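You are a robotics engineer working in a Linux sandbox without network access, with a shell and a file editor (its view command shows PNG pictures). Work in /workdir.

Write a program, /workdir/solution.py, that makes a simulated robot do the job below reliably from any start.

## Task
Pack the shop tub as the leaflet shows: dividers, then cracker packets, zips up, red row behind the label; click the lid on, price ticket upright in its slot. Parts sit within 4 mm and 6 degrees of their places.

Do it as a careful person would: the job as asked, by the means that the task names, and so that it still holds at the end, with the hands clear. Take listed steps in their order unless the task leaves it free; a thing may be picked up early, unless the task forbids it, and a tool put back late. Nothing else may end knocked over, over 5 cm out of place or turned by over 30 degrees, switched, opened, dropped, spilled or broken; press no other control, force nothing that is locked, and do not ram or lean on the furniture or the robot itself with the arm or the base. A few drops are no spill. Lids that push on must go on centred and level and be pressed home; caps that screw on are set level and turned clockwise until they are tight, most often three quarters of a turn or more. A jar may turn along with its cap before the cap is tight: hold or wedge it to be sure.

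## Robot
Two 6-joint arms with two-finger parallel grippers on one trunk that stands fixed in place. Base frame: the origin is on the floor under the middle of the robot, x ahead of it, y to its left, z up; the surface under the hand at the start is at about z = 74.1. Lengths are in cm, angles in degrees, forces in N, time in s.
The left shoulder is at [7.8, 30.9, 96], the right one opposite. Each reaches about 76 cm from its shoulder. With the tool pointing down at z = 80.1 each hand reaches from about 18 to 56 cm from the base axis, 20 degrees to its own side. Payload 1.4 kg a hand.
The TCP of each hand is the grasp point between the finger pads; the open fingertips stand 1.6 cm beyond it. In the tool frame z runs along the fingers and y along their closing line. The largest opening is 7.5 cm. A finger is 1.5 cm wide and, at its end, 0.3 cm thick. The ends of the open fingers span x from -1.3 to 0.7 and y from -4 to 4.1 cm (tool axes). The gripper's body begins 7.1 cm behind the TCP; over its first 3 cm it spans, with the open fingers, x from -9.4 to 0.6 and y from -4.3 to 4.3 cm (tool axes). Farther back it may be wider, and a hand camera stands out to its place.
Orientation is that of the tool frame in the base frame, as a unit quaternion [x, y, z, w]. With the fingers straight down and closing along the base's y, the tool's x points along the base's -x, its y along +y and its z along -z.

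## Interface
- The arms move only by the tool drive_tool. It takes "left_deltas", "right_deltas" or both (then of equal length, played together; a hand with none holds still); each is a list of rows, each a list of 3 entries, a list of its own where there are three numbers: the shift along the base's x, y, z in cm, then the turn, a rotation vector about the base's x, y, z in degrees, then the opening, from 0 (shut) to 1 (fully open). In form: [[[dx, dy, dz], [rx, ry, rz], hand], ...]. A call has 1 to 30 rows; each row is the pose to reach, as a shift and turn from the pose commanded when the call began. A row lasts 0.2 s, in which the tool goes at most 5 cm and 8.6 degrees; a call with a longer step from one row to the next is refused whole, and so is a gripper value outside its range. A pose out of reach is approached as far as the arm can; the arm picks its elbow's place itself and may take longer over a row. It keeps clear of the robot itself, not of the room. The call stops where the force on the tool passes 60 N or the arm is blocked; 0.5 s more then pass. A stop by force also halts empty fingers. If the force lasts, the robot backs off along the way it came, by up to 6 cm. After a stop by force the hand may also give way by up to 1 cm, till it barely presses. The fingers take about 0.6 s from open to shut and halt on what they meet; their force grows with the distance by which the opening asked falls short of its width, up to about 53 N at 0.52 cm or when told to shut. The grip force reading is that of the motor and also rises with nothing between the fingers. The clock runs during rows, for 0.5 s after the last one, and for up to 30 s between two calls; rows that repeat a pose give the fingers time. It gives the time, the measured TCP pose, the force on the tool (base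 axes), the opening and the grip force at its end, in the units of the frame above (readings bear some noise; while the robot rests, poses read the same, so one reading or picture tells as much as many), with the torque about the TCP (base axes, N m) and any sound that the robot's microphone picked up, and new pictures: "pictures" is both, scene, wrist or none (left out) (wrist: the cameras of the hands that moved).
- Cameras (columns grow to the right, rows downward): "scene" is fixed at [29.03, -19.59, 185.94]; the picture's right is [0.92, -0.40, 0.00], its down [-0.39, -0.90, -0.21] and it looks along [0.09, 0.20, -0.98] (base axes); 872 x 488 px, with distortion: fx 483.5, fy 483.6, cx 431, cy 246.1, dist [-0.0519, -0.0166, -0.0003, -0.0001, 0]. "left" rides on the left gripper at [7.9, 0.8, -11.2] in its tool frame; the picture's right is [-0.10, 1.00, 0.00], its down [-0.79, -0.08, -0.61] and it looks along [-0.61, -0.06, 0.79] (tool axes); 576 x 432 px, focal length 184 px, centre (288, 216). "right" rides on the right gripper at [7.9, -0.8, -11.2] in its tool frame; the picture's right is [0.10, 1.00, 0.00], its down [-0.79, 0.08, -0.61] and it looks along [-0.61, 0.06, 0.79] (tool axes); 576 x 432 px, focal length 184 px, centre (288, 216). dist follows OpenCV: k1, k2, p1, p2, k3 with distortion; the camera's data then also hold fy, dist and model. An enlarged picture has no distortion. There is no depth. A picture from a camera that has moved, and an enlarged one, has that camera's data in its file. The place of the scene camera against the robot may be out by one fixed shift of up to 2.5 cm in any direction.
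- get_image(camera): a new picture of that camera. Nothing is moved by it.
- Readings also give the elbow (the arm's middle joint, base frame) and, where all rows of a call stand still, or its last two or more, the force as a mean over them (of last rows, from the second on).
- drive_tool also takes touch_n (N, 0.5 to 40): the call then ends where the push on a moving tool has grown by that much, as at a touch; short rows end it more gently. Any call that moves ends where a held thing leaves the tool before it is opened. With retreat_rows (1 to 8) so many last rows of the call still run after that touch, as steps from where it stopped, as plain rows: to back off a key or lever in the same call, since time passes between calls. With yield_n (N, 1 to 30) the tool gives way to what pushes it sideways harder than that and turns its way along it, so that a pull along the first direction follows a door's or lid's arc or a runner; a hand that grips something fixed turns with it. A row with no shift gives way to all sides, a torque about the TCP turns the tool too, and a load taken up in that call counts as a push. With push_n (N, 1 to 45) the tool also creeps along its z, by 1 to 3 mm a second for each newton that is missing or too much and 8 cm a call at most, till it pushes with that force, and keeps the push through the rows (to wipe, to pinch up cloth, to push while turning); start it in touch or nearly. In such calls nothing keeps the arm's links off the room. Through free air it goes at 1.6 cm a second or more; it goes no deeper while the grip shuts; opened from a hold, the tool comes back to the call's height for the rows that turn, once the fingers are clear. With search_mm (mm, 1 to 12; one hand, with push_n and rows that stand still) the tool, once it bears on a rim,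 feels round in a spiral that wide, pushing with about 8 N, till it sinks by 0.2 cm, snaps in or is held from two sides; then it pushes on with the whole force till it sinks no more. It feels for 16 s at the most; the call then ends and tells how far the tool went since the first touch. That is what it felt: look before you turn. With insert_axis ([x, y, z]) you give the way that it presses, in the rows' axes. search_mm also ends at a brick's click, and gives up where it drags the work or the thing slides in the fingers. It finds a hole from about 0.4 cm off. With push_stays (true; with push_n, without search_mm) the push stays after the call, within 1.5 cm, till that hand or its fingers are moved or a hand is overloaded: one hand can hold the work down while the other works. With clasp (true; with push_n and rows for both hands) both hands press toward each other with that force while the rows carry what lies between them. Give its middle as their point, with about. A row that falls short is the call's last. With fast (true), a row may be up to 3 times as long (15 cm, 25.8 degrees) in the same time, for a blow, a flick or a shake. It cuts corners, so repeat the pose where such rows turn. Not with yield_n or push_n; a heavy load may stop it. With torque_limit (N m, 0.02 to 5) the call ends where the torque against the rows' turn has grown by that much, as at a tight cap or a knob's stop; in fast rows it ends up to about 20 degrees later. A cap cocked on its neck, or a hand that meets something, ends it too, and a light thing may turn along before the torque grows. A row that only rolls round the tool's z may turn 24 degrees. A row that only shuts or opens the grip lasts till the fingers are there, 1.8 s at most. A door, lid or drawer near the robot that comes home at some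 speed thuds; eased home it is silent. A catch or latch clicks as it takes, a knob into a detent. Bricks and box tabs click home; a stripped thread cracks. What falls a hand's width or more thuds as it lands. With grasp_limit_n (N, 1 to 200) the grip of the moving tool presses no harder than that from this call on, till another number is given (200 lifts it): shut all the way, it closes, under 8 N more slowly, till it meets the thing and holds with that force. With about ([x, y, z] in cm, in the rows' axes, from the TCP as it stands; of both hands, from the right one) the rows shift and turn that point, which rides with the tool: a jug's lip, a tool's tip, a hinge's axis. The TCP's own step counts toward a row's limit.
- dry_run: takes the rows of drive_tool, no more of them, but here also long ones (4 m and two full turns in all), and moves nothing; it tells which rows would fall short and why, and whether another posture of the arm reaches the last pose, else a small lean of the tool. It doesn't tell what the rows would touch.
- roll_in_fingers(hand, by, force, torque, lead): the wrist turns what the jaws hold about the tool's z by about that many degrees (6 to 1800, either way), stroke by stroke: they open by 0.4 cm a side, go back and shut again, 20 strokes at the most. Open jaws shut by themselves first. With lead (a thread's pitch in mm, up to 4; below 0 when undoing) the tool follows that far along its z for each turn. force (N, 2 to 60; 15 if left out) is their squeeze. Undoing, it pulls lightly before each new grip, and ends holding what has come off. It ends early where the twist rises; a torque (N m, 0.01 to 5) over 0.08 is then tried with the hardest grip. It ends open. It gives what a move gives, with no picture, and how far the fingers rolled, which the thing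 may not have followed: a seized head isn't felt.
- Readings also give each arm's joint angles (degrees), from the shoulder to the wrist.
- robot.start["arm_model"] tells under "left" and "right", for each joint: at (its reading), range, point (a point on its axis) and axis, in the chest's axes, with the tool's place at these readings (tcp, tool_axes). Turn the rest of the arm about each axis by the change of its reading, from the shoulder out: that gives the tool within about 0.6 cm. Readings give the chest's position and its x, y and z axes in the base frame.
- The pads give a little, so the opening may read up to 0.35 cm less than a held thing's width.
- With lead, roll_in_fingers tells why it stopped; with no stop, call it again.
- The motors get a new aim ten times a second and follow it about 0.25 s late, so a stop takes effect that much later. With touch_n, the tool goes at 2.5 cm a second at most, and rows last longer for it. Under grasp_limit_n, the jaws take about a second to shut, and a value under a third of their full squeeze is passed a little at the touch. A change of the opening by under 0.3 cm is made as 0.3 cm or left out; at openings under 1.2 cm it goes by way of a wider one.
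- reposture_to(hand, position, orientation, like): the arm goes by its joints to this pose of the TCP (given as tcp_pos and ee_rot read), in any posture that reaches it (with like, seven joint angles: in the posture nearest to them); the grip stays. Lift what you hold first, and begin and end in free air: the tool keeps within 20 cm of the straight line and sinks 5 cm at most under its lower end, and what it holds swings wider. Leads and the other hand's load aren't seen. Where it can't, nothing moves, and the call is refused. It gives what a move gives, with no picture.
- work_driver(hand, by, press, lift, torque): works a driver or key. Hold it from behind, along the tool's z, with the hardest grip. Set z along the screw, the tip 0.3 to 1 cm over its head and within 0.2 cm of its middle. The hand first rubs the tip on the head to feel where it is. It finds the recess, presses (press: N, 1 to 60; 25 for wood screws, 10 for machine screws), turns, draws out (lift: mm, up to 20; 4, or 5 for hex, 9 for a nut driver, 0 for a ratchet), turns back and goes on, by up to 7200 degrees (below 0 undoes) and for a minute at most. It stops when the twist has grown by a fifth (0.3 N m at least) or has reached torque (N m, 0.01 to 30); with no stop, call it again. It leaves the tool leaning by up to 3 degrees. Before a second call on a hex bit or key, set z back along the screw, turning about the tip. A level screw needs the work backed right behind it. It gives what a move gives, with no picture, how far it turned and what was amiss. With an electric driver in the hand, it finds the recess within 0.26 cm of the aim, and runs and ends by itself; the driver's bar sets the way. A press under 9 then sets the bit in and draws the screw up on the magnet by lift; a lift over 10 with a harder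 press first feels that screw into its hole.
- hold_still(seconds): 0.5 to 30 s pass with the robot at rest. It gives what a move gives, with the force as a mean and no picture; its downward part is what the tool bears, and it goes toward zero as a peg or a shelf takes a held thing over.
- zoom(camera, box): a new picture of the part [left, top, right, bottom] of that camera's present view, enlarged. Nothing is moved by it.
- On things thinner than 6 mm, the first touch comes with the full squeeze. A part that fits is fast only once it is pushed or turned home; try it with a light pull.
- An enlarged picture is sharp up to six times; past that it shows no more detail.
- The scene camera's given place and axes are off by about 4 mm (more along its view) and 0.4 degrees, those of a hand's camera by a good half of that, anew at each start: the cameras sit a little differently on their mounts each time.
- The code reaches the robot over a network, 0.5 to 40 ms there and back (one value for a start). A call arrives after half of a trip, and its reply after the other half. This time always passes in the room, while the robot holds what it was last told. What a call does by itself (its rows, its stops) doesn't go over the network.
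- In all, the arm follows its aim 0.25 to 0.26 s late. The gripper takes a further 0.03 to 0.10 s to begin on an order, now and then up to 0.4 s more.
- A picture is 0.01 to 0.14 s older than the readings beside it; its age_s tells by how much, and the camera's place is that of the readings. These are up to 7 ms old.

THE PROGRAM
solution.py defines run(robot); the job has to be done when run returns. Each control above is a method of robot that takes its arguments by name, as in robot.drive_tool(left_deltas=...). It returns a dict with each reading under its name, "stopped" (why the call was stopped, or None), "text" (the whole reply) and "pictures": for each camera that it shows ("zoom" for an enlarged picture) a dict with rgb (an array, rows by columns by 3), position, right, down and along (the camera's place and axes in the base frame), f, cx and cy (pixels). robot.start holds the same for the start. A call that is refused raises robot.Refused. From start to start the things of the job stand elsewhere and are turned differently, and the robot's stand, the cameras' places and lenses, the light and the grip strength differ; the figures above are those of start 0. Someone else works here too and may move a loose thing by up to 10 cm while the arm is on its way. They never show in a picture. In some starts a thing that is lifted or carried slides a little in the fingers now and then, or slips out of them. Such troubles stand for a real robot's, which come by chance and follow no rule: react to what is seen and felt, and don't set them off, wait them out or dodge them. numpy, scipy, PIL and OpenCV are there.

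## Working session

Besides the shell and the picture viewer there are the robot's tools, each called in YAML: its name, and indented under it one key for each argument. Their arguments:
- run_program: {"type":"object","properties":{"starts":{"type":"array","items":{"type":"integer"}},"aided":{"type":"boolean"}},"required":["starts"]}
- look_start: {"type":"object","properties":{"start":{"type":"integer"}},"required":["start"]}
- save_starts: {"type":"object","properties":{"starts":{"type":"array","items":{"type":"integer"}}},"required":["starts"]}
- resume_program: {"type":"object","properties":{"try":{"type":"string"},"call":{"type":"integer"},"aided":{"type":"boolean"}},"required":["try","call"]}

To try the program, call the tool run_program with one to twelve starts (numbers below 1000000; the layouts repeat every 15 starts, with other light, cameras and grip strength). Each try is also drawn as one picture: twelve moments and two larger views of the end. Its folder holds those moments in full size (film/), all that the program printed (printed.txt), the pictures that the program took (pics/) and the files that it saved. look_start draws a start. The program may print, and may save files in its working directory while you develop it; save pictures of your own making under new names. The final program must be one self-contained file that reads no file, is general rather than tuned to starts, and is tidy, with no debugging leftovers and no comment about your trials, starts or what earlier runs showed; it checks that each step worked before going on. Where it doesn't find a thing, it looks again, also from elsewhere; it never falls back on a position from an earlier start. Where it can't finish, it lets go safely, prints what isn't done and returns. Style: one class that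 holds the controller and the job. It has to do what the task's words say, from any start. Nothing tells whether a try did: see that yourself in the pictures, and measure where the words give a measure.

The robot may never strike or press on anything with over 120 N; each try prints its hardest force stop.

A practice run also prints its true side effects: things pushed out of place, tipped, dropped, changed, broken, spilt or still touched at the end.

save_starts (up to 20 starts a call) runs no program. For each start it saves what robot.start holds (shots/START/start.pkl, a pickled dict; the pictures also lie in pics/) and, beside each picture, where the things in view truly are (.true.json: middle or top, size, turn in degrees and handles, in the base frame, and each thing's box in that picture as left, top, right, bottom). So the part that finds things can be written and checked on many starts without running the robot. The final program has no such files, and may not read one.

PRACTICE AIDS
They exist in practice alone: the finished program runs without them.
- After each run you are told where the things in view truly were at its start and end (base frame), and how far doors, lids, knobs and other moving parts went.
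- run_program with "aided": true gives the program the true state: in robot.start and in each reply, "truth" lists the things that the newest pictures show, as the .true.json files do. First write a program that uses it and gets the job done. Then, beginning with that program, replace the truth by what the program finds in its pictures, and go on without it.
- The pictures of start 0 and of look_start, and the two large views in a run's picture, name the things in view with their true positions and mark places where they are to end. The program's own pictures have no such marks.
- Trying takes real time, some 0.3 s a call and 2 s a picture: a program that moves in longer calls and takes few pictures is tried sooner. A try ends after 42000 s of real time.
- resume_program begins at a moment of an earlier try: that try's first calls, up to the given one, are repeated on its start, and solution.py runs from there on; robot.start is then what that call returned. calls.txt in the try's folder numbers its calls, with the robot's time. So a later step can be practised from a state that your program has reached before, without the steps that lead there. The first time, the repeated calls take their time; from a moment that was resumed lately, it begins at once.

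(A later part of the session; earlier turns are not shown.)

```bash
cd /workdir && cat src/c_vision.py
```

```text
# ---------------------------------------------------------------- fitting models to pictures

def project(view, points):
    return view.focal * points[..., :2] / np.maximum(points[..., 2:], .5) + view.centre


def channels(rgb):
    return np.concatenate([rgb, rgb.min(-1, keepdims=True), rgb.max(-1, keepdims=True)], -1)


def hidden(points, eye, blocks):
    rays = eye - points
    rays[np.abs(rays) < 1e-6] = 1e-6
    enter = (blocks[None, :, :, 0] + .03 - points[:, None]) / rays[:, None]
    leave = (blocks[None, :, :, 1] - .03 - points[:, None]) / rays[:, None]
    near, far = np.minimum(enter, leave).max(2), np.maximum(enter, leave).min(2)
    return ((far > near) & (far > 0) & (near < 1)).any(1)


def showing(edges, blocks, pose):
    """The samples that their own thing does not hide; pose is the thing's in the camera's frame."""
    eye = inverse(pose)[:3, 3]
    rays = eye - edges[:, POINT]
    edges = edges[(rays * edges[:, FACE]).sum(1) * (rays * edges[:, OTHER]).sum(1) <= 0]
    return edges[~hidden(edges[:, POINT], eye, blocks)]


def bulge(edges, scale):
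    """How many px a rounded or thin edge shows beside its middle line; blur widens the thinnest."""
    return np.hypot(edges[:, RADIUS] * scale, .9 * (edges[:, RADIUS] > 0))


def outline(view, edges, pose):
    """Where samples lie in the picture, the way in which their tint rises, and their px per cm."""
    points = apply(pose, edges[:, POINT])
    spot = project(view, points)
    along, inward = ((project(view, points + .01 * way @ pose[:3, :3].T) - spot) * 100
                     for way in (edges[:, ALONG], -edges[:, FACE] - edges[:, OTHER]))
    stretch = np.linalg.norm(along, axis=-1) + 1e-9
    normal = along[..., ::-1] * (-1, 1) / stretch[..., None]
    normal *= np.where((inward * normal).sum(-1) < 0, -1, 1)[..., None]
    scale = view.focal / np.maximum(points[..., 2], .5)
    return spot - normal * bulge(edges, scale)[:, None], normal, scale, stretch


def visible(view, shape, pose):
    edges = showing(shape.edges, shape.inner, pose)
    spot, _, scale, stretch = outline(view, edges, pose)
    inside = ((spot > 4) & (spot < np.array(view.rgb.shape[1::-1]) - 5)).all(1)
    edges = edges[inside & (scale < view.focal / 2) & (stretch > .2 * scale)]
    for cover, blocks in view.covers:
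        back = inverse(cover)
        edges = edges[~hidden(apply(back @ pose, edges[:, POINT]), back[:3, 3], blocks)]
    return edges


def match(view, edges, pose, reach):
    """For each sample the best edge across it within reach px: its place, normal and quality."""
    spot, normal, scale, stretch = outline(view, edges, pose)
    across = np.arange(-reach - 6, reach + 6.1, .5)
    along = np.linspace(-.2, .2, 5) * stretch[:, None]
    grid = (spot[:, None, None] + across[:, None] * normal[:, None, None]
            + along[:, :, None, None] * (normal[:, ::-1] * (1, -1))[:, None, None])
    grid = grid.astype(np.float32).reshape(len(spot), -1, 2)
    strips = cv2.remap(view.rgb, grid[..., 0], grid[..., 1], cv2.INTER_LINEAR, borderMode=cv2.BORDER_REPLICATE)
    strips = channels(strips.reshape(len(spot), 5, len(across), 3).mean(1))
    profile = np.einsum('noc,nc->no', strips, TINT_MIX[edges[:, TINT].astype(int)])
    answer = gaussian_filter1d(profile, 2., axis=1, order=1) * 5
    bars = edges[:, BAR] > 0
    if bars.any():
        smooth = gaussian_filter1d(profile[bars], 2., axis=1)
        flank = np.round(np.clip(1.6 * edges[bars, BAR] * scale[bars], 3, 9) + 1).astype(int)[:, None]
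        low, high = (np.take_along_axis(smooth, np.clip(np.arange(len(across)) + way * flank, 0, len(across) - 1), 1)
                     for way in (-1, 1))
        answer[bars] = smooth - (low + high) / 2 - np.abs(high - low) / 4
    peak = (answer > np.roll(answer, 1, 1)) & (answer >= np.roll(answer, -1, 1)) & (np.abs(across) <= reach)
    merit = peak * np.maximum(answer, 0) ** .7 * np.exp(-.7 * (across / reach) ** 2)
    rows, best = np.arange(len(spot)), np.clip(merit.argmax(1), 1, len(across) - 2)
    before, top, after = (answer[rows, best + k] for k in (-1, 0, 1))
    offset = across[best] + .25 * np.clip((before - after) / np.minimum(before - 2 * top + after, -1e-6), -1, 1)
    quality = (merit[rows, best] > 0) * np.clip((top - 2) / 8, 0, 1) * edges[:, WEIGHT]
    return spot + offset[:, None] * normal, normal, quality


def linearise(view, edges, pose, spots, normal):
    """How far the spots lie from the samples in px, and how a twist of the pose changes that."""
    points = apply(pose, edges[:, POINT])
    scale = view.focal / np.maximum(points[:, 2], .5)
    slope = np.c_[normal, -(normal * points[:, :2]).sum(1) / points[:, 2]] * scale[:, None] @ pose[:3, :3]
    miss = ((spots - project(view, points)) * normal).sum(1) + bulge(edges, scale)
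    return miss, np.c_[slope, np.cross(edges[:, POINT], slope)], scale


def fit(view, shape, expected, spread, pose=None, reach=None):
    """Fits a model near its expected pose; score is the share of its visible edges that agree."""
    pose = expected if pose is None else pose
    prior = np.linalg.inv(spread + 1e-9 * np.eye(6))
    edges = visible(view, shape, pose)
    if reach is None and len(edges):
        _, slope, _ = linearise(view, edges, pose, *outline(view, edges, pose)[:2])
        reach = np.clip(2.5 * np.sqrt(((slope @ spread) * slope).sum(1).mean()), 4, 26)
    while len(edges) > 5:
        spots, normal, quality = match(view, edges, pose, round(reach))
        width = max(.5, reach / 3)
        for _ in range(5):
            miss, slope, scale = linearise(view, edges, pose, spots, normal)
            slack = np.maximum(width, edges[:, ROUGH] * scale / 2)
            weight = quality / (1 + (miss / slack) ** 2) ** 2 / (width ** 2 + (6 * edges[:, ROUGH] ** 2 * scale) ** 2) / 6
            information, pull = slope.T @ (slope * weight[:, None]), slope.T @ (weight * miss)
            step = np.linalg.solve(information + prior, pull - prior @ untwist(inverse(expected) @ pose))
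            pose = pose @ twist(step)
        if reach < 2.5:
            agreed = (quality * (np.abs(miss) < np.maximum(1.2, edges[:, ROUGH] * scale))).sum()
            away = untwist(inverse(expected) @ pose)
            return Record(pose=pose, information=information, pull=pull - information @ step, agreed=agreed,
                          score=agreed / edges[:, WEIGHT].sum(), surprise=away @ prior @ away)
        reach *= .68
        edges = visible(view, shape, pose)
    return Record(pose=pose, information=np.zeros((6, 6)), pull=np.zeros(6), agreed=0., score=0., surprise=0.)


def direction_maps(view, tint, slack):
    """For 16 directions: how clearly the tint rises that way near each px, less mere clutter."""
    plane = cv2.GaussianBlur(channels(view.rgb) @ TINT_MIX[tint], (0, 0), 1.)
    gx, gy = (cv2.Sobel(plane, cv2.CV_32F, *way, ksize=3) / 8 for way in ((1, 0), (0, 1)))
    strength = np.clip((np.hypot(gx, gy) - .8) / 3, 0, 1)
    angle = np.arctan2(gy, gx)
    disc = cv2.getStructuringElement(cv2.MORPH_ELLIPSE, (2 * slack + 1, 2 * slack + 1))
    maps = np.array([cv2.GaussianBlur(cv2.dilate(strength * (np.cos(angle - k * np.pi / 8) > .95), disc), (0, 0),
                                      slack / 2) for k in range(16)])
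    return maps - .7 * maps.mean(0)


def search(view, shape, poses, places, slack, count):
    """The likeliest of the poses (in the camera's frame) when moved to each of the places."""
    maps, found = {}, []
    size = np.array(view.rgb.shape[1::-1])
    for pose in poses:
        edges = showing(shape.edges, shape.inner, frame(pose[:3, :3], pose[:3, 3] + places.mean(0)))
        edges = edges[np.linspace(0, len(edges) - 1, min(len(edges), 130)).astype(int)]
        points = apply(pose, edges[:, POINT]) + places[:, None]
        spot = project(view, points)
        along, inward = (project(view, points + .01 * way @ pose[:3, :3].T) - spot
                         for way in (edges[:, ALONG], -edges[:, FACE] - edges[:, OTHER]))
        side = np.sign(inward[..., 1] * along[..., 0] - inward[..., 0] * along[..., 1])
        way = np.round(np.arctan2(side * along[..., 0], -side * along[..., 1]) * 8 / np.pi).astype(int) % 16
        inside = ((spot >= 0) & (spot < size - 1)).all(-1) & (points[..., 2] > 2)
        column, row = np.clip(spot + .5, 0, size - 1).astype(int).transpose(2, 0, 1)
        total = np.zeros(len(places))
        for tint in np.unique(edges[:, TINT]).astype(int):
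            if tint not in maps:
                maps[tint] = direction_maps(view, tint, slack)
            own = edges[:, TINT] == tint
            total += (maps[tint][way[:, own], row[:, own], column[:, own]] * inside[:, own]) @ edges[own, WEIGHT]
        total /= edges[:, WEIGHT].sum()
        found += [(total[k], frame(pose[:3, :3], pose[:3, 3] + places[k])) for k in np.argsort(-total)[:3 * count]]
    best = []
    for _, pose in sorted(found, key=lambda item: -item[0]):
        if all(np.linalg.norm(untwist(inverse(pose) @ other) / sigmas(1.8, 12)) > 1 for other in best):
            best.append(pose)
            if len(best) == count:
                break
    return best
```

```bash
cd /workdir && cat src/d_core.py
```

```text
class Packer:
    """The filter, the arms' control and the job."""

    PLAY = np.array([.15, .15, .15, .25, .25, .25])

    def __init__(self, robot):
        self.robot = robot
        self.mean, self.covariance = np.zeros(0), np.zeros((0, 0))
        self.level, self.scale = self.unknown([1.]), self.unknown([.025])
        self.left, self.right = self.arms = [self.new_arm(name) for name in ('left', 'right')]
        self.read(robot.start)
        self.things, self.heard = [], ''
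        self.prepare_job()

    # ------------------------------------------------------------ filter

    def unknown(self, sigma):
        slots = np.arange(len(sigma)) + len(self.mean)
        self.mean = np.r_[self.mean, np.zeros(len(sigma))]
        self.covariance = np.pad(self.covariance, (0, len(sigma)))
        self.covariance[slots, slots] = np.square(sigma)
        return slots

    def new_arm(self, name):
        start = self.robot.start
        data, camera = start['arm_model'][name], start['pictures'][name]
        chest = frame(np.array(start['chest axes']).T, start['chest position'])
        axes = np.array(data['axis'])[JOINTS] @ chest[:3, :3].T
        chain = Record(axes=axes / np.linalg.norm(axes, axis=1)[:, None], zero=np.array(data['at'])[JOINTS],
                       points=apply(chest, np.array(data['point'])[JOINTS]),
                       tool=self.squared(chest @ frame(np.array(data['tool_axes']).T, data['tcp'])))
        hand = frame(from_quaternion(start[name + '_ee_rot']), start[name + '_tcp_pos'])
        eye = self.squared(frame(np.array([camera['right'], camera['down'], camera['along']]).T, camera['position']))
        limits = np.array(data['range'])[JOINTS] + (3, -3)
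        limits[2, 0] = 30
        arm = Record(name=name, side=1 if name == 'left' else -1, chain=chain, limits=limits, joints=chain.zero,
                     mount=inverse(hand) @ eye, focal=camera['f'], size=np.array(camera['rgb'].shape[1::-1]),
                     offset=self.unknown([1, 1, 1, 3.5, 3.5, 3.5]), play=self.unknown(self.PLAY),
                     base=self.unknown([1.2] * 3), seat=self.unknown(sigmas(.2, .25)), grip=1., parent=None)
        arm.slots = np.r_[arm.offset, arm.play, arm.base, arm.seat]
        return arm

    @staticmethod
    def squared(pose):
        left, _, right = np.linalg.svd(pose[:3, :3])
        return frame(left @ right, pose[:3, 3])

    def new_thing(self, name, shape, hull, repeats=(), enough=.6, **handling):
        """hull is the box to keep clear of; repeats are the steps at which the thing looks the same."""
        thing = Record(name=name, shape=shape, hull=np.reshape(hull, (3, 2)), repeats=repeats, enough=enough,
                       parent=None, base=None, settled=True, slots=self.unknown([0.] * 6), **handling)
        self.things.append(thing)
        return thing

    def assume(self, thing, parent, base, sigma):
        """Starts a thing afresh at base in its parent's frame; no parent means on the table."""
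        thing.parent, thing.base = parent, base
        self.mean[thing.slots] = self.covariance[thing.slots] = self.covariance[:, thing.slots] = 0
        self.loosen(thing, sigma)

    def assume_standing(self, thing, pose, length=5., angle=20.):
        base = shift(*pose[:2, 3]) @ turn(W, heading(pose))
        self.assume(thing, None, base, sigmas((length, length, .03), (.1, .1, angle)))

    def loosen(self, thing, sigma, pivot=ZERO):
        lever = np.eye(6)
        lever[:3, 3:] = np.cross(pivot, np.eye(3)).T
        self.covariance[np.ix_(thing.slots, thing.slots)] += lever * np.square(sigma) @ lever.T

    def pose(self, item, state=None):
        """The pose of a thing or a hand, or with None that of the table."""
        state = self.mean if state is None else state
        if item is None:
            return shift(z=ORIGIN[2] + state[self.level[0]])
        if not self.is_arm(item):
            return self.pose(item.parent, state) @ item.base @ twist(state[item.slots])
        pose = forward(item.chain, item.joints + state[item.offset] + state[item.play]) @ item.rest
        pose[:3, 3] = ORIGIN + (pose[:3, 3] + state[item.base] - ORIGIN) / (1 + state[self.scale[0]])
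        return pose

    def is_arm(self, item):
        return item is self.left or item is self.right

    def eye(self, arm, state=None):
        state = self.mean if state is None else state
        mount = arm.mount @ twist(state[arm.seat])
        mount[:3, 3] /= 1 + state[self.scale[0]]
        return self.pose(arm, state) @ mount

    def seen_from(self, arm, thing, state=None):
        """A thing's pose in a camera's frame, and how its twist follows the filter's state."""
        state = self.mean if state is None else state
        slots, item = [*self.level, *self.scale, *arm.slots], thing
        while item is not None:
            slots, item = slots + list(item.slots), item.parent
        pose = inverse(self.eye(arm, state)) @ self.pose(thing, state)
        slope = np.zeros((6, len(state)))
        for slot in set(slots):
            nudged = state.copy()
            nudged[slot] += 1e-4
            slope[:, slot] = untwist(inverse(self.eye(arm, nudged) @ pose) @ self.pose(thing, nudged)) * 1e4
        return pose, slope

    def update(self, arm, thing, found):
        damp = np.linalg.inv(np.eye(6) + found.information * sigmas(.02, .06) ** 2)
        information, pull, state = damp @ found.information, damp @ found.pull, self.mean
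        for _ in range(3):
            pose, slope = self.seen_from(arm, thing, state)
            cross = self.covariance @ slope.T
            gain = cross @ np.linalg.inv(np.eye(6) + information @ slope @ cross)
            away = untwist(inverse(found.pose) @ pose) + slope @ (self.mean - state)
            state = self.mean + gain @ (pull - information @ away)
        self.mean = state
        self.covariance -= gain @ information @ cross.T
        self.covariance = (self.covariance + self.covariance.T) / 2

    def read(self, reply):
        """Takes in the readings; the joints' play is forgotten as far as they have moved."""
        for arm in self.arms:
            joints = np.array(reply[arm.name + '_joint angles'])[JOINTS]
            travel = np.abs(joints - arm.joints)
            keep = np.exp(-travel / 3 - np.linalg.norm(travel) / 30)
            self.mean[arm.play] *= keep
            self.covariance[arm.play] *= keep[:, None]
            self.covariance[:, arm.play] *= keep
            self.covariance[arm.play, arm.play] += (1 - keep ** 2) * self.PLAY ** 2
            self.covariance[arm.offset, arm.offset] += .03 ** 2 * np.linalg.norm(travel) / 30
            arm.joints, arm.width = joints, reply[arm.name + '_grip_width']
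            arm.force = np.array(reply[arm.name + '_wrist_force'])
            arm.reading = frame(from_quaternion(reply[arm.name + '_ee_rot']), reply[arm.name + '_tcp_pos'])
            arm.rest = inverse(forward(arm.chain, joints)) @ arm.reading

    # ------------------------------------------------------------ looking

    def photograph(self, arm, points=None, margin=1.5):
        """A picture enlarged to show the points, or else the whole view."""
        half, middle = arm.size / 2, arm.size / 2
        if points is not None:
            points = apply(inverse(self.eye(arm)), points)
            spots = np.clip(project(Record(focal=arm.focal, centre=half), points), 0, arm.size)
            reach = np.ptp(spots, axis=0) / 2 + margin * arm.focal / max(np.median(points[:, 2]), 5)
            half = np.ceil(np.clip((reach / half).max(), 1 / 6, 1) * half / (4, 3) - 1e-6) * (4, 3)
            middle = np.clip((spots.min(0) + spots.max(0)) // 2, half, arm.size - half)
        reply = self.robot.zoom(camera=arm.name, box=[int(k) for k in (*(middle - half), *(middle + half))])
        picture = reply['pictures']['zoom']
        return Record(arm=arm, rgb=np.asarray(picture['rgb'], np.float32), focal=picture['f'], covers=[],
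                      centre=np.array([picture['cx'], picture['cy']]) - .5)

    def whole(self, thing):
        """A thing's model together with the parts that are settled in it."""
        parts = [part for part in self.things if part.parent is thing and part.settled]
        return joined(thing.shape, *(placed(part.shape, part.base) for part in parts)) if parts else thing.shape

    def extent(self, *things):
        return np.vstack([apply(self.pose(thing), self.whole(thing).edges[:, POINT]) for thing in things])

    def cover(self, view, thing):
        back = inverse(self.eye(view.arm))
        others = [(other, other.shape) for other in self.things if other.base is not None and other is not thing
                  and not (other.parent is thing and other.settled)]
        others += [(arm, hand_model(arm.width)) for arm in self.arms]
        view.covers = [(back @ self.pose(item), shape.blocks) for item, shape in others]

    def measure(self, view, thing, starts=(None,), reach=None):
        expected, slope = self.seen_from(view.arm, thing)
        spread, shape = slope @ self.covariance @ slope.T, self.whole(thing)
        self.cover(view, thing)
        return max((fit(view, shape, expected, spread, start, reach) for start in starts),
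                   key=lambda found: found.agreed * found.score)

    def jolt(self, thing):
        """Allows for a slip of a thing in the fingers, or for a nudge where it stands."""
        if self.is_arm(thing.parent):
            self.loosen(thing, sigmas((.5, .05, .5), (1, 6, 1)), thing.grasp[:3, 3])
        else:
            self.loosen(thing, sigmas((.4, .4, 0), (0, 0, 2.5)) if thing.parent is None else sigmas(.3, 3))

    def track(self, view, thing):
        """Corrects the filter by a thing that the picture shows about where it is expected."""
        found = self.measure(view, thing)
        before = self.covariance.copy()
        if found.score < .95:
            self.jolt(thing)
            expected, slope = self.seen_from(view.arm, thing)
            draws = np.random.default_rng(0).multivariate_normal(ZERO.repeat(2), slope @ self.covariance @ slope.T, 8)
            moved = self.measure(view, thing, [None] + [expected @ twist(1.2 * draw) for draw in draws])
            if moved.agreed > 1.12 * found.agreed + 2 and moved.score > found.score or found.surprise > 50:
                found = moved
            else:
                self.covariance = before.copy()
        if found.score < thing.enough or found.surprise > 50 or found.agreed < 6:
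            self.covariance = before
            return False
        self.update(view.arm, thing, found)
        return True

    def candidate(self, view, thing, middle, extent, yaws):
        """The best fit of a thing that stands within extent of middle, and its pose; changes nothing."""
        eye, shape = self.eye(view.arm), self.whole(thing)
        grid = np.mgrid[-extent[0]:extent[0] + .1:.8, -extent[1]:extent[1] + .1:.8, 0:1].reshape(3, -1).T
        centre = inverse(eye) @ self.pose(None) @ shift(*middle)
        slack = int(np.clip(.6 * view.focal / np.linalg.norm(centre[:3, 3]), 2, 9))
        starts = search(view, shape, [centre @ turn(W, yaw) for yaw in yaws], grid @ eye[:3, :3], slack, 10)
        before = self.mean.copy(), self.covariance.copy(), thing.parent, thing.base

        def attempt(start):
            self.assume_standing(thing, eye @ start, 8., 25.)
            return self.measure(view, thing, reach=2.2 * slack)

        def best(fits):
            return max(fits, key=lambda found: found.agreed * found.score * (found.surprise < 40))

        found = best(map(attempt, starts))
        found = best([found, *(attempt(found.pose @ shift(way * u, way * v)) for u, v in thing.repeats
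                               for way in (-1, 1))])
        self.mean, self.covariance, thing.parent, thing.base = before
        return found, eye @ found.pose

    def find(self, arm, thing, middle, extent, yaws):
        """Searches the camera's view for a standing thing, then an enlargement of the likeliest place."""
        corners = np.array([(x, y, z) for x in (-1, 1) for y in (-1, 1) for z in (0, 1)])
        view = self.photograph(arm, apply(self.pose(None) @ shift(*middle), corners * (*extent, 9)), 5.)
        _, pose = self.candidate(view, thing, middle, extent, yaws)
        view = self.photograph(arm, apply(pose, self.whole(thing).edges[:, POINT]), 4.)
        found, pose = self.candidate(view, thing, pose[:2, 3], (4.8, 4.8), heading(pose) + np.arange(-16, 17, 4))
        if found.score < thing.enough or found.agreed < 20 or found.surprise > 40:
            return False
        self.assume_standing(thing, pose, 8., 25.)
        self.update(arm, thing, found)
        return True

    # ------------------------------------------------------------ moving

    def joints_for(self, arm, target, near=None):
        """The joint readings that truly bring the hand to target, or None if it is out of reach."""
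        error = self.mean[arm.offset] + self.mean[arm.play]
        position = ORIGIN + (target[:3, 3] - ORIGIN) * (1 + self.mean[self.scale[0]]) - self.mean[arm.base]
        if near is None:
            way = position - arm.chain.points[0]
            bearing = np.arctan2(way[1], way[0]) / DEG
            near = np.array([-bearing, 45, 75, 45, 90, 0.])
            near[5] = np.clip((heading(target @ turn(V, 180)) - bearing + 180) % 360 - 180, -110, 110)
        joints, miss = solve_joints(arm.chain, frame(target[:3, :3], position) @ inverse(arm.rest), near + error,
                                    arm.limits + error[:, None])
        return joints - error if miss < .03 else None

    def reaches(self, arm, *targets):
        return all(self.joints_for(arm, target) is not None for target in targets)

    def drive(self, arm, path, grip=None, **options):
        """Plays joint readings as rows; returns why the call was stopped, if it was."""
        arm.grip = arm.grip if grip is None else float(np.clip(grip, 0, 1))
        poses = [forward(arm.chain, joints) @ arm.rest for joints in path]
        for first in range(0, len(poses), 18):
            rows, last = [], arm.reading
            for pose in poses[first:first + 18]:
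                step = untwist(inverse(last) @ pose)
                count = int(np.ceil(max(np.linalg.norm(step[:3]) / 4.8, np.linalg.norm(step[3:]) / DEG / 8.2, .5)))
                for between in (blend(last, pose, (k + 1) / count) for k in range(count)):
                    spin = turn_vector(between[:3, :3] @ arm.reading[:3, :3].T) / DEG
                    rows.append([(between[:3, 3] - arm.reading[:3, 3]).tolist(), spin.tolist(), arm.grip])
                last = pose
            reply = self.robot.drive_tool(**{arm.name + '_deltas': rows[:30]}, pictures='none', **options)
            self.read(reply)
            self.heard += reply.get('heard') or ''
            if 'left the tool' in (reply['stopped'] or ''):
                raise Slipped('a thing slipped out of the %s hand' % arm.name)
            if reply['stopped']:
                return reply['stopped']
        return None

    def glide(self, arm, *targets, pace=2.5, wait=0, **options):
        """Moves the hand along straight lines after wait rows; pace is in cm a row."""
        path, joints, last = [arm.joints] * wait, arm.joints, self.pose(arm)
        for target in targets:
            step = untwist(inverse(last) @ target)
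            count = int(np.ceil(max(np.linalg.norm(step[:3]), np.linalg.norm(step[3:]) / DEG / 2.4, .01) / pace))
            for k in range(count):
                joints = self.joints_for(arm, blend(last, target, (k + 1) / count), joints)
                if joints is None:
                    raise Setback('a place is out of the %s arm\'s reach' % arm.name)
                path.append(joints)
            last = target
        return self.drive(arm, path, **options)

    def carried(self, arm):
        return next((thing for thing in self.things if thing.parent is arm), None)

    def probes(self, arm, opening):
        """Points on the outside of a hand, its camera and its load, in the tool's frame."""
        boxes = [*hand_model(opening).blocks[:-1], ((-9.4, .8), (-5, 5), (-12, -7)), ((5.5, 10), (-3, 3), (-14, -9.9))]
        points = [box_points(np.array(box)) for box in boxes]
        load = self.carried(arm)
        if load is not None:
            points.append(apply(self.in_hand(load), box_points(load.hull)))
        return np.vstack(points)

    def in_hand(self, thing):
        return thing.base @ twist(self.mean[thing.slots])

    def room(self, points, *ignore):
        """How far the points stay from the things on the table."""
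        least = np.inf
        for thing in self.things:
            if not self.is_arm(thing.parent) and not any(thing is other for other in ignore):
                local = apply(inverse(self.pose(thing)), points)
                least = min(least, np.maximum(thing.hull[:, 0] - local, local - thing.hull[:, 1]).max(1).min())
        return least

    def headroom(self, points, *ignore):
        return min(self.room(points, *ignore), points[:, 2].min() - self.pose(None)[2, 3])

    def pose_at(self, arm, joints):
        now, arm.joints = arm.joints, joints
        pose, arm.joints = self.pose(arm), now
        return pose

    def raised(self, arm, pose, rise):
        """Joints for a pose lifted by rise, with the fingers leant outward as far as the reach asks."""
        across = rotation(W * self.bearing(arm, pose[:3, 3]) * DEG) @ V
        for lean in range(0, 41, 5):
            joints = self.joints_for(arm, frame(rotation(-across * lean * DEG) @ pose[:3, :3], pose[:3, 3] + rise * W))
            if joints is not None:
                return joints
        return None

    def travel(self, arm, target, opening=None):
        """Moves the hand through free air by its joints, in as low an arch as clears everything."""
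        goal, start = self.joints_for(arm, target), self.pose(arm)
        if goal is None:
            raise Setback('a place is out of the %s arm\'s reach' % arm.name)
        probes, best = self.probes(arm, max(arm.width, opening or 0)), None
        ends = min(self.headroom(apply(pose, probes)) for pose in (start, target))
        for rise in (0, 2, 4, 7, 10):
            stops = [self.raised(arm, pose, rise) for pose in (start, target)] if rise else []
            path = [arm.joints]
            for stop in [joints for joints in stops if joints is not None] + [goal]:
                count = 1 + int(np.abs(stop - path[-1]).max() / 4)
                path += list(np.linspace(path[-1], stop, count + 1)[1:])
            middle = path[len(path) // 4:-(len(path) // 4) or None]
            room = min(self.headroom(apply(self.pose_at(arm, joints), probes)) - needed
                       for part, needed in ((path, min(ends - .2, 1.5)), (middle, min(ends + .5, 1.5)))
                       for joints in part)
            if best is None or room > best[0] + .05:
                best = room, path
            if room >= 0:
                break
        path = best[1]
        path = path[1:-1] + [(path[-2] + 3 * goal) / 4, goal]
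        if self.drive(arm, path, None if opening is None else opening / OPEN):
            raise Setback('the %s arm was stopped on its way' % arm.name)

    def above(self, arm, pose, rise):
        """The pose lifted by rise, or by as much of it as the arm reaches."""
        for part in (1, .8, .6, .4, .2):
            joints = self.raised(arm, pose, rise * part)
            if joints is not None:
                return self.pose_at(arm, joints)
        return pose

    def lift(self, arm, straight, rise):
        """Takes the hand up by rise, of which the first part is straight up."""
        pose = self.pose(arm)
        first = [shift(z=straight) @ pose] if self.reaches(arm, shift(z=straight) @ pose) else []
        self.glide(arm, *first, self.above(arm, pose, rise), pace=1.6)

    def press(self, arm, force, rows=8):
        self.drive(arm, [arm.joints] * rows, push_n=force, insert_axis=[0, 0, -1])

    def relax(self, arm):
        """Eases off a press, by which the soft joints have been bent."""
        for _ in range(4):
            if arm.force[2] > 7:
                self.glide(arm, shift(z=(arm.force[2] - 3) / 25) @ self.pose(arm), pace=.6)

    def set_grip(self, arm, opening, **options):
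        """Opens or shuts the fingers to so many cm."""
        self.drive(arm, [arm.joints] * 2, opening / OPEN, **options)

    def vantage(self, arm, point, yaw, pitch, roll, distance, ahead=10.):
        """The hand's pose that shows a point so many degrees ahead of the fingers' direction."""
        pose = tool(yaw, pitch, roll)
        ray = pose[:3, :3] @ (-np.sin(ahead * DEG), 0, np.cos(ahead * DEG))
        return shift(*(point - distance * ray - pose[:3, :3] @ arm.mount[:3, 3])) @ pose

    def bearing(self, arm, point):
        way = point - arm.chain.points[0]
        return np.arctan2(way[1], way[0]) / DEG

    def height(self, pose):
        return pose[2, 3] - self.pose(None)[2, 3]
```

```bash
cd /workdir && sed -n 1,330p src/e_job.py
```

```text
    # ------------------------------------------------------------ survey

    def prepare_job(self):
        def upright(length, width, height):
            return -length, length, -width, width, 0, height

        def plate(name, shape, length, height):
            return self.new_thing(name, shape, upright(length, PLATE.half, height), arm=self.left, bite=-.3,
                                  opening=2.1, release=1.2, squeeze=200, rolls=9)

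        self.tub = self.new_thing('tub', tub_model(), upright(TUB.length, TUB.width, TUB.height), enough=.55)
        self.rack = self.new_thing('rack', rack_model(), (-RACK.length, RACK.length, -8.4, 5.9, 0, RACK.height),
                                   [(0, RACK.pitch), (1.5, 0)], enough=.45)
        self.tray = self.new_thing('tray', tray_model(), upright(10.45, 8.85, TRAY.height),
                                   [(0, TRAY.row), (TRAY.pitch, 0)], enough=.42)
        self.lid = self.new_thing('lid', lid_model(), upright(LID.length, LID.width, LID.top), arm=self.left,
                                  bite=-.1, opening=3., release=3., squeeze=200, rolls=21)
        self.ticket = plate('ticket', ticket_model(), TICKET.width, TICKET.height)
        self.shorts = [plate('short divider', short_model(), PLATE.short, PLATE.height) for _ in range(2)]
        self.longs = [plate('long divider', long_model(), PLATE.long, PLATE.height) for _ in range(3)]
        self.packets = [self.new_thing('packet', packet_model(), upright(PACKET.width, PACKET.half, PACKET.height),
                                       enough=.4, arm=self.right, bite=1., opening=2.4, release=1., squeeze=12,
                                       rolls=6) for _ in range(12)]
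        for slot, part in enumerate([self.ticket, *self.shorts, *self.longs], -3):
            part.home = self.rack, shift(0, slot * RACK.pitch, RACK.foot)
            self.assume(part, *part.home, sigmas(.05, .3))
        for k, part in enumerate(self.packets):
            part.home = self.tray, shift((k % 3 - 1) * TRAY.pitch, (k // 3 - 1.5) * TRAY.row, TRAY.foot)
            part.settled = False
            self.assume(part, *part.home, sigmas(.1, 1.))
        for thing in (self.tub, self.rack, self.tray, self.lid):
            self.assume_standing(thing, shift(-100, 0))
            thing.origin = None
        self.tints, self.site = [], None

    def other(self, arm):
        return self.left if arm is self.right else self.right

    def parts_of(self, stand):
        return [part for part in self.things if part.parent is stand]

    def near(self, thing, pose, length, angle):
        return (np.abs(untwist(inverse(pose) @ self.pose(thing))) < sigmas(length, angle)).all()

    def park(self, arm):
        """Takes a hand out of the other's way, to where its camera overlooks the packing place."""
        post = shift(28, 25 * arm.side, 106) @ tool(-34 * arm.side, 42)
        if np.linalg.norm(self.pose(arm)[:3, 3] - post[:3, 3]) > 3:
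            self.travel(arm, post, None if self.carried(arm) else 1.2)

    def discover(self, arm, thing, middle, extent, yaws=np.arange(-145, -34, 6.)):
        """Finds a thing somewhere round middle, from one lookout after another."""
        for aside, yaw, pitch, distance in ((0, 0, 20, 42), (8, 20, 25, 38), (-8, -20, 25, 38), (0, 0, 40, 42)):
            point = np.array([middle[0] - 3, middle[1] + aside, ORIGIN[2]])
            poses = (self.vantage(arm, point, self.bearing(arm, point) / 2 + yaw, pitch + more, 0, distance + more / 2)
                     for more in range(0, 31, 5))
            pose = next((pose for pose in poses if self.height(pose) > 17 and self.reaches(arm, pose)), None)
            if pose is not None:
                self.travel(arm, pose, None if self.carried(arm) else OPEN)
                if self.find(arm, thing, middle, extent, yaws):
                    return
        raise Setback('the %s was not found' % thing.name)

    def overlook(self, arm, thing, yaw, pitch, roll, distance):
        """Takes a camera over a thing, from the side that yaw gives, leaning as the reach asks."""
        point = apply(self.pose(thing), (0, -1, 3))
        bearing = self.bearing(arm, point)
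        poses = (self.vantage(arm, point, bearing + yaw, pitch + more * np.cos(yaw * DEG),
                              roll - more * np.sin(yaw * DEG), distance + more / 4) for more in range(0, 31, 5))
        pose = next((pose for pose in poses if self.height(pose) > 15 and self.reaches(arm, pose)), None)
        if pose is not None:
            self.travel(arm, pose)
        return pose is not None

    def calibrate(self, arm, thing):
        """Looks at a thing from several sides, which brings out the arm's hidden errors."""
        for side in ((0, 25, 0, 30), (60, 10, -15, 27), (0, 5, 15, 28), (-65, 10, 20, 28), (-20, 35, -15, 36)):
            if self.overlook(arm, thing, *side):
                self.locate(arm, thing)

    def sample_tints(self, view):
        """The colour that shines through each packet's shoulder, and on how many px it shows."""
        u, w = np.mgrid[-1.6:1.7:.15, 5.4:7.3:.15].reshape(2, -1)
        picture, samples = np.log(cv2.GaussianBlur(view.rgb, (0, 0), 1.5) + 5), np.zeros((12, 3))
        for sample, packet in zip(samples, self.packets):
            pose = inverse(self.eye(view.arm)) @ self.pose(packet)
            eye = inverse(pose)[:3, 3] - (0, 0, 6.5)
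            points = apply(pose, np.c_[u, np.sign(eye[1]) * np.minimum((8.3 - w) / 2.4, .9), w])
            spots = project(view, points)
            clear = ((spots > 2) & (spots < np.array(picture.shape[1::-1]) - 3)).all(1)
            self.cover(view, packet)
            for cover, blocks in view.covers:
                clear &= ~hidden(apply(inverse(cover), points), inverse(cover)[:3, 3], blocks + (-.2, .2))
            if clear.sum() > 20:
                red, green, blue = picture[tuple(spots[clear].round().astype(int).T[::-1])].T
                facing = max(abs(eye[1]) / np.linalg.norm(eye) - .15, 0)
                sample[:] = np.mean(red - green), np.mean(blue - green), clear.mean() * facing
        self.tints.append(samples)

    def sort_packets(self):
        """Tells the packets' colours, three of each, from as many looks as it takes to be sure."""
        arm, names = self.right, np.repeat(list(COLOURS), 3)
        wanted = np.array([COLOURS[name] for name in names])
        wanted -= wanted.mean(0)
        for count, (yaw, pitch, distance) in enumerate(((0, 25, 34), (-20, 15, 32), (20, 35, 36), (25, 15, 30),
                                                        (-25, 30, 34), (0, 40, 38))):
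            facing = heading(self.pose(self.tray)) + 90 - self.bearing(arm, self.pose(self.tray)[:3, 3])
            if self.overlook(arm, self.tray, facing + yaw, pitch, 0, distance):
                self.locate(arm, self.tray)
                self.sample_tints(self.photograph(arm, np.vstack([apply(self.pose(p), (0, 0, 7)) for p in self.packets]), 3.))
            if len(self.tints) < 3:
                continue
            samples, tints = np.array(self.tints)[..., :2], np.zeros((12, 2))
            weights = np.array(self.tints)[..., 2:] + 1e-6
            for _ in range(8):
                casts = ((samples - tints) * weights).sum(1, keepdims=True) / weights.sum(1, keepdims=True)
                tints = ((samples - casts) * weights).sum(0) / weights.sum(0)
            tints = (tints - tints.mean(0)) * wanted.std() / tints.std(0).mean()
            costs = np.linalg.norm(tints[:, None] - wanted, axis=2)
            chosen = linear_sum_assignment(costs ** 2)[1]
            for packet, name in zip(self.packets, names[chosen]):
                packet.name = name + ' packet'
            self.debug('TINTS', ''.join(n[0] for n in names[chosen]), (tints * 100).round(1).tolist(), weights.sum(0).ravel())
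            if (names[costs.argmin(1)] == names[chosen]).all() and weights.sum(0).min() > .2:
                return

    def survey(self):
        for arm in self.arms:
            self.park(arm)
        self.discover(self.right, self.tray, (50, -27), (14, 22))
        self.calibrate(self.right, self.tray)
        self.sort_packets()
        self.discover(self.right, self.tub, (55, 0), (12, 20))
        self.park(self.right)
        self.discover(self.left, self.rack, (50, 32), (16, 24))
        self.calibrate(self.left, self.rack)
        self.discover(self.left, self.lid, (70, 35), (17, 21))
        self.discover(self.left, self.tub, (55, 0), (12, 20))

    def locate(self, arm, thing, *beside):
        """Looks at a standing thing again, and at those beside; searches for it if it is no longer where it was."""
        view = self.photograph(arm, self.extent(thing, *beside))
        if self.track(view, thing):
            for other in beside:
                self.track(view, other)
            return
        pose = self.pose(thing)
        around = pose[:2, 3], (12, 12), heading(pose) + SWING
        if not self.find(arm, thing, *around):
            self.discover(arm, thing, *around)

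    # ------------------------------------------------------------ shifting things on the table

    def approach(self, arm, stand, choose, rise, opening):
        """Hovers over the grasp that choose() gives in the frame of stand, until a look confirms it."""
        for _ in range(5):
            grasp = choose()
            if grasp is None:
                raise OutOfReach('the %s is out of reach' % stand.name)
            before = self.pose(stand) @ grasp
            self.travel(arm, self.above(arm, before, rise), opening)
            hover = self.pose(arm)
            self.locate(arm, stand)
            moved = untwist(inverse(before) @ self.pose(stand) @ grasp) / sigmas(1, 6)
            stayed = np.linalg.norm(self.pose(arm)[:3, 3] - hover[:3, 3]) < 1.5
            if np.linalg.norm(moved) < 1 and stayed and self.reaches(arm, self.pose(stand) @ grasp):
                return grasp
        raise Setback('the %s does not stay in its place' % stand.name)

    def descend(self, arm, target, touch=12):
        """Comes down on a pose from straight above; returns by how much it was stopped short."""
        over = shift(z=2.5) @ target
        self.glide(arm, over if self.reaches(arm, over) else self.above(arm, target, 2.5))
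        self.glide(arm, target, touch_n=touch)
        if self.pose(arm)[2, 3] < target[2, 3] - .15:
            self.glide(arm, target)
        return self.pose(arm)[2, 3] - target[2, 3]

    def berth(self, stand, *poses):
        """How far a stand would stay from the other things on its way through the poses."""
        points = box_points(stand.hull)
        way = [blend(a, b, part) for a, b in zip(poses, poses[1:]) for part in np.linspace(.15, 1, 7)] or poses
        return self.room(np.vstack([apply(pose, points) for pose in way]), stand, *self.parts_of(stand))

    def first_grip(self, arm, stand, grasps, opening, *poses):
        """The first grasp that the arm reaches with the stand at each pose, clear of the other things."""
        probes = self.probes(arm, opening)
        for grasp in grasps:
            if (all(self.reaches(arm, pose @ grasp, shift(z=1.5) @ pose @ grasp) for pose in poses)
                    and self.headroom(apply(poses[0] @ grasp, probes), stand) > .15):
                return grasp
        return None

    def slide(self, arm, stand, goal, grasps, opening):
        """Takes a stand by a wall and slides it to goal, round whatever is in the way."""
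        self.park(self.other(arm))
        grasp = self.approach(arm, stand, lambda: self.first_grip(arm, stand, grasps, opening, self.pose(stand), goal),
                              max(12 - grasps[0][2, 3], 5), opening)
        start = self.pose(stand)
        if self.descend(arm, start @ grasp) > .5:
            self.lift(arm, 3, 7)
            return
        detours = [blend(start, goal, .5)] + [shift(x, y) @ blend(start, goal, part) for part in (0, .5)
                                               for x in (-3, -7) for y in (0, -3, 3)]
        detour = max((pose for pose in detours if self.reaches(arm, pose @ grasp)),
                     key=lambda pose: min(self.berth(stand, start, pose, goal), 1.5), default=start)
        self.set_grip(arm, 0, grasp_limit_n=30)
        with suppress(Slipped):
            self.glide(arm, *(shift(z=.3) @ pose @ grasp for pose in (start, detour, goal)), goal @ grasp, pace=1.)
        self.set_grip(arm, opening)
        self.assume_standing(stand, self.pose(arm) @ inverse(grasp), 1., 6.)
        self.lift(arm, 3, 9)
        self.locate(arm, stand)

    def fetch_tub(self):
        """Brings the tub to a place where both hands reach all of it."""
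        tub = self.tub
        if self.site is None:
            self.site = max((self.pose(None) @ shift(x, y) @ turn(W, -90) for x in (37, 35.5, 34) for y in (-1, 1, -3)),
                            key=lambda pose: min(self.berth(tub, pose), 3.5))
        for _ in range(4):
            if self.near(tub, self.site, 1.5, 7):
                return
            depth = -.3 if any(part.arm is self.right for part in self.parts_of(tub)) else .7
            options = []
            for arm in self.arms:
                grasps = [shift(-arm.side * (TUB.length - .1), v, TUB.height - depth) @ tool(90, pitch)
                          for pitch in range(15, 51, 5) for v in (0, -TUB.row)]
                if self.lid.parent is tub:
                    grasps = [shift(z=LID.seat + LID.top) @ tool(flip, pitch) for pitch in (15, 30) for flip in (0, 180)]
                grasp = self.first_grip(arm, tub, grasps, 2.6, shift(1.) @ self.pose(tub), self.site)
                if grasp is not None and not self.carried(arm):
                    options.append((grasp[2, 2], arm, grasps))
            if not options:
                raise Setback('the tub is out of reach')
            _, arm, grasps = min(options, key=lambda option: option[0])
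            with suppress(OutOfReach):
                self.slide(arm, tub, self.site, grasps, 2.6)
                self.locate(self.other(arm), tub)
        raise Setback('the tub could not be brought to the packing place')

    def slide_tray(self, goal):
        """Slides the tray by the front wall of an empty pocket."""
        pockets = [packet.home[1] for packet in self.packets if packet.parent is not self.tray]
        grasps = [pocket @ shift(u, -1.38, TRAY.height - TRAY.foot - .2) @ tool(flip, pitch)
                  for pocket in pockets for flip, u in ((180, 1.5), (0, -1.5), (0, 0)) for pitch in (15, 25)]
        self.slide(self.right, self.tray, goal, grasps, 1.8)

    def bring_tray(self):
        """Slides the tray as little as it takes to have all its packets within reach."""
        tray, arm = self.tray, self.right
        start = self.pose(tray)
        tray.origin = start if tray.origin is None else tray.origin
        tops = [packet.home[1] @ shift(z=PACKET.height + 2.5) for packet in self.parts_of(tray)]

        def fault(way):
            pose = shift(*way) @ start
            far = sum(not any(self.reaches(arm, pose @ top @ tool(flip, 15)) for flip in (180, 0)) for top in tops)
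            return 10 * far + 100 * (self.berth(tray, start, pose) < 1.5) + np.hypot(way[0], 1.5 * way[1])

        self.slide_tray(shift(*min(((x, y) for x in range(-12, 1, 2) for y in range(-10, 5, 2)), key=fault)) @ start)

    def drag(self, arm, thing, spot, way):
        """Draws a flat thing over the table with the shut fingertips pressed on a spot of it."""
        def choose():
            pose = self.pose(thing)
            point = apply(pose, spot)
            for tilt in range(0, 56, 5):
                lean = turn(W, self.bearing(arm, point)) @ turn(V, -tilt) @ tool(-90 * arm.side, 15)
                hand = shift(*(point - 1.6 * lean[:3, 2])) @ lean
                if self.reaches(arm, shift(z=2) @ hand, shift(z=-1) @ hand, shift(*way) @ hand):
                    return inverse(pose) @ hand
            return None

        grasp = self.approach(arm, thing, choose, 5., 0.)
        self.descend(arm, shift(z=-.6) @ self.pose(thing) @ grasp, 5)
        start = self.pose(arm)
        self.glide(arm, shift(*way) @ start, pace=.8, wait=6, push_n=6, insert_axis=[0, 0, -1])
        self.assume_standing(thing, shift(*(self.pose(arm) - start)[:2, 3]) @ self.pose(thing), 1.2, 7.)
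        self.lift(arm, 2, 7)
        self.locate(arm, thing)

    def drag_rack(self, goal):
        for _ in range(4):
            way = (goal - self.pose(self.rack))[:3, 3] * (1, 1, 0)
            if np.linalg.norm(way) < 1.5:
                return
            self.drag(self.left, self.rack, (0, 0, RACK.height), way * min(1, 9 / np.linalg.norm(way)))

    def bring_lid(self):
        """Draws the lid in until its ridge can be taken, and the rack too where that is in the way."""
        lid, arm = self.lid, self.left
        for _ in range(8):
            pose = self.pose(lid)
            inward = -turn(W, self.bearing(arm, pose[:3, 3]))[:3, 0]
            ways = np.arange(0, 26.)
            rolls = [self.least_roll(lid, shift(*way * inward) @ pose) for way in ways]
            free = next((way - 1 for way in ways[1:] if self.berth(lid, shift(*way * inward) @ pose) < 1.2), ways[-1])
            enough, easy = (next((way for way, roll in zip(ways, rolls) if roll <= most), ways[-1])
                            for most in (lid.rolls - 3, 6))
            if rolls[0] <= 9 or (rolls[0] <= lid.rolls and free < 3):
                return
            if free < enough:
                self.rack.origin = self.pose(self.rack) if self.rack.origin is None else self.rack.origin
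                self.drag_rack(shift(*min(easy - free + 1, 12) * inward) @ self.pose(self.rack))
            else:
                spot = np.clip(pose[:3, :3].T @ inward * 4.5, (-8, -5, 0), (8, 5, 0)) + LID.height * W
                self.drag(arm, lid, spot, min(easy, free, 9) * inward)
        raise Setback('the lid could not be drawn within reach')

    # ------------------------------------------------------------ taking and setting parts

    def grasps(self, part, pose):
        """The reachable grasps on the top of a part at this pose, those with the least roll first."""
        arm, top = part.arm, shift(z=part.hull[2, 1] + part.bite)
        for roll in range(0, part.rolls + 1, 3):
            for flip in (0, 180)[::arm.side]:
                outward = np.sign((pose @ tool(flip))[:2, 1] @ turn(W, self.bearing(arm, pose[:3, 3]))[:2, 0])
                for pitch in (15, 20, 25, 10):
                    grasp = top @ tool(flip, pitch, outward * roll)
                    if self.reaches(arm, pose @ grasp, shift(z=2) @ pose @ grasp):
                        yield roll, grasp, top @ tool(flip, pitch)

    def least_roll(self, part, pose):
        return next(self.grasps(part, pose), (90,))[0]

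    def facing(self, part, pose, grasp):
        """The way round, of the two that look alike, in which the arm can hold a part at this pose."""
        return next((half for half in (np.eye(4), turn(W, 180)) if self.reaches(part.arm, pose @ half @ grasp)), None)
```

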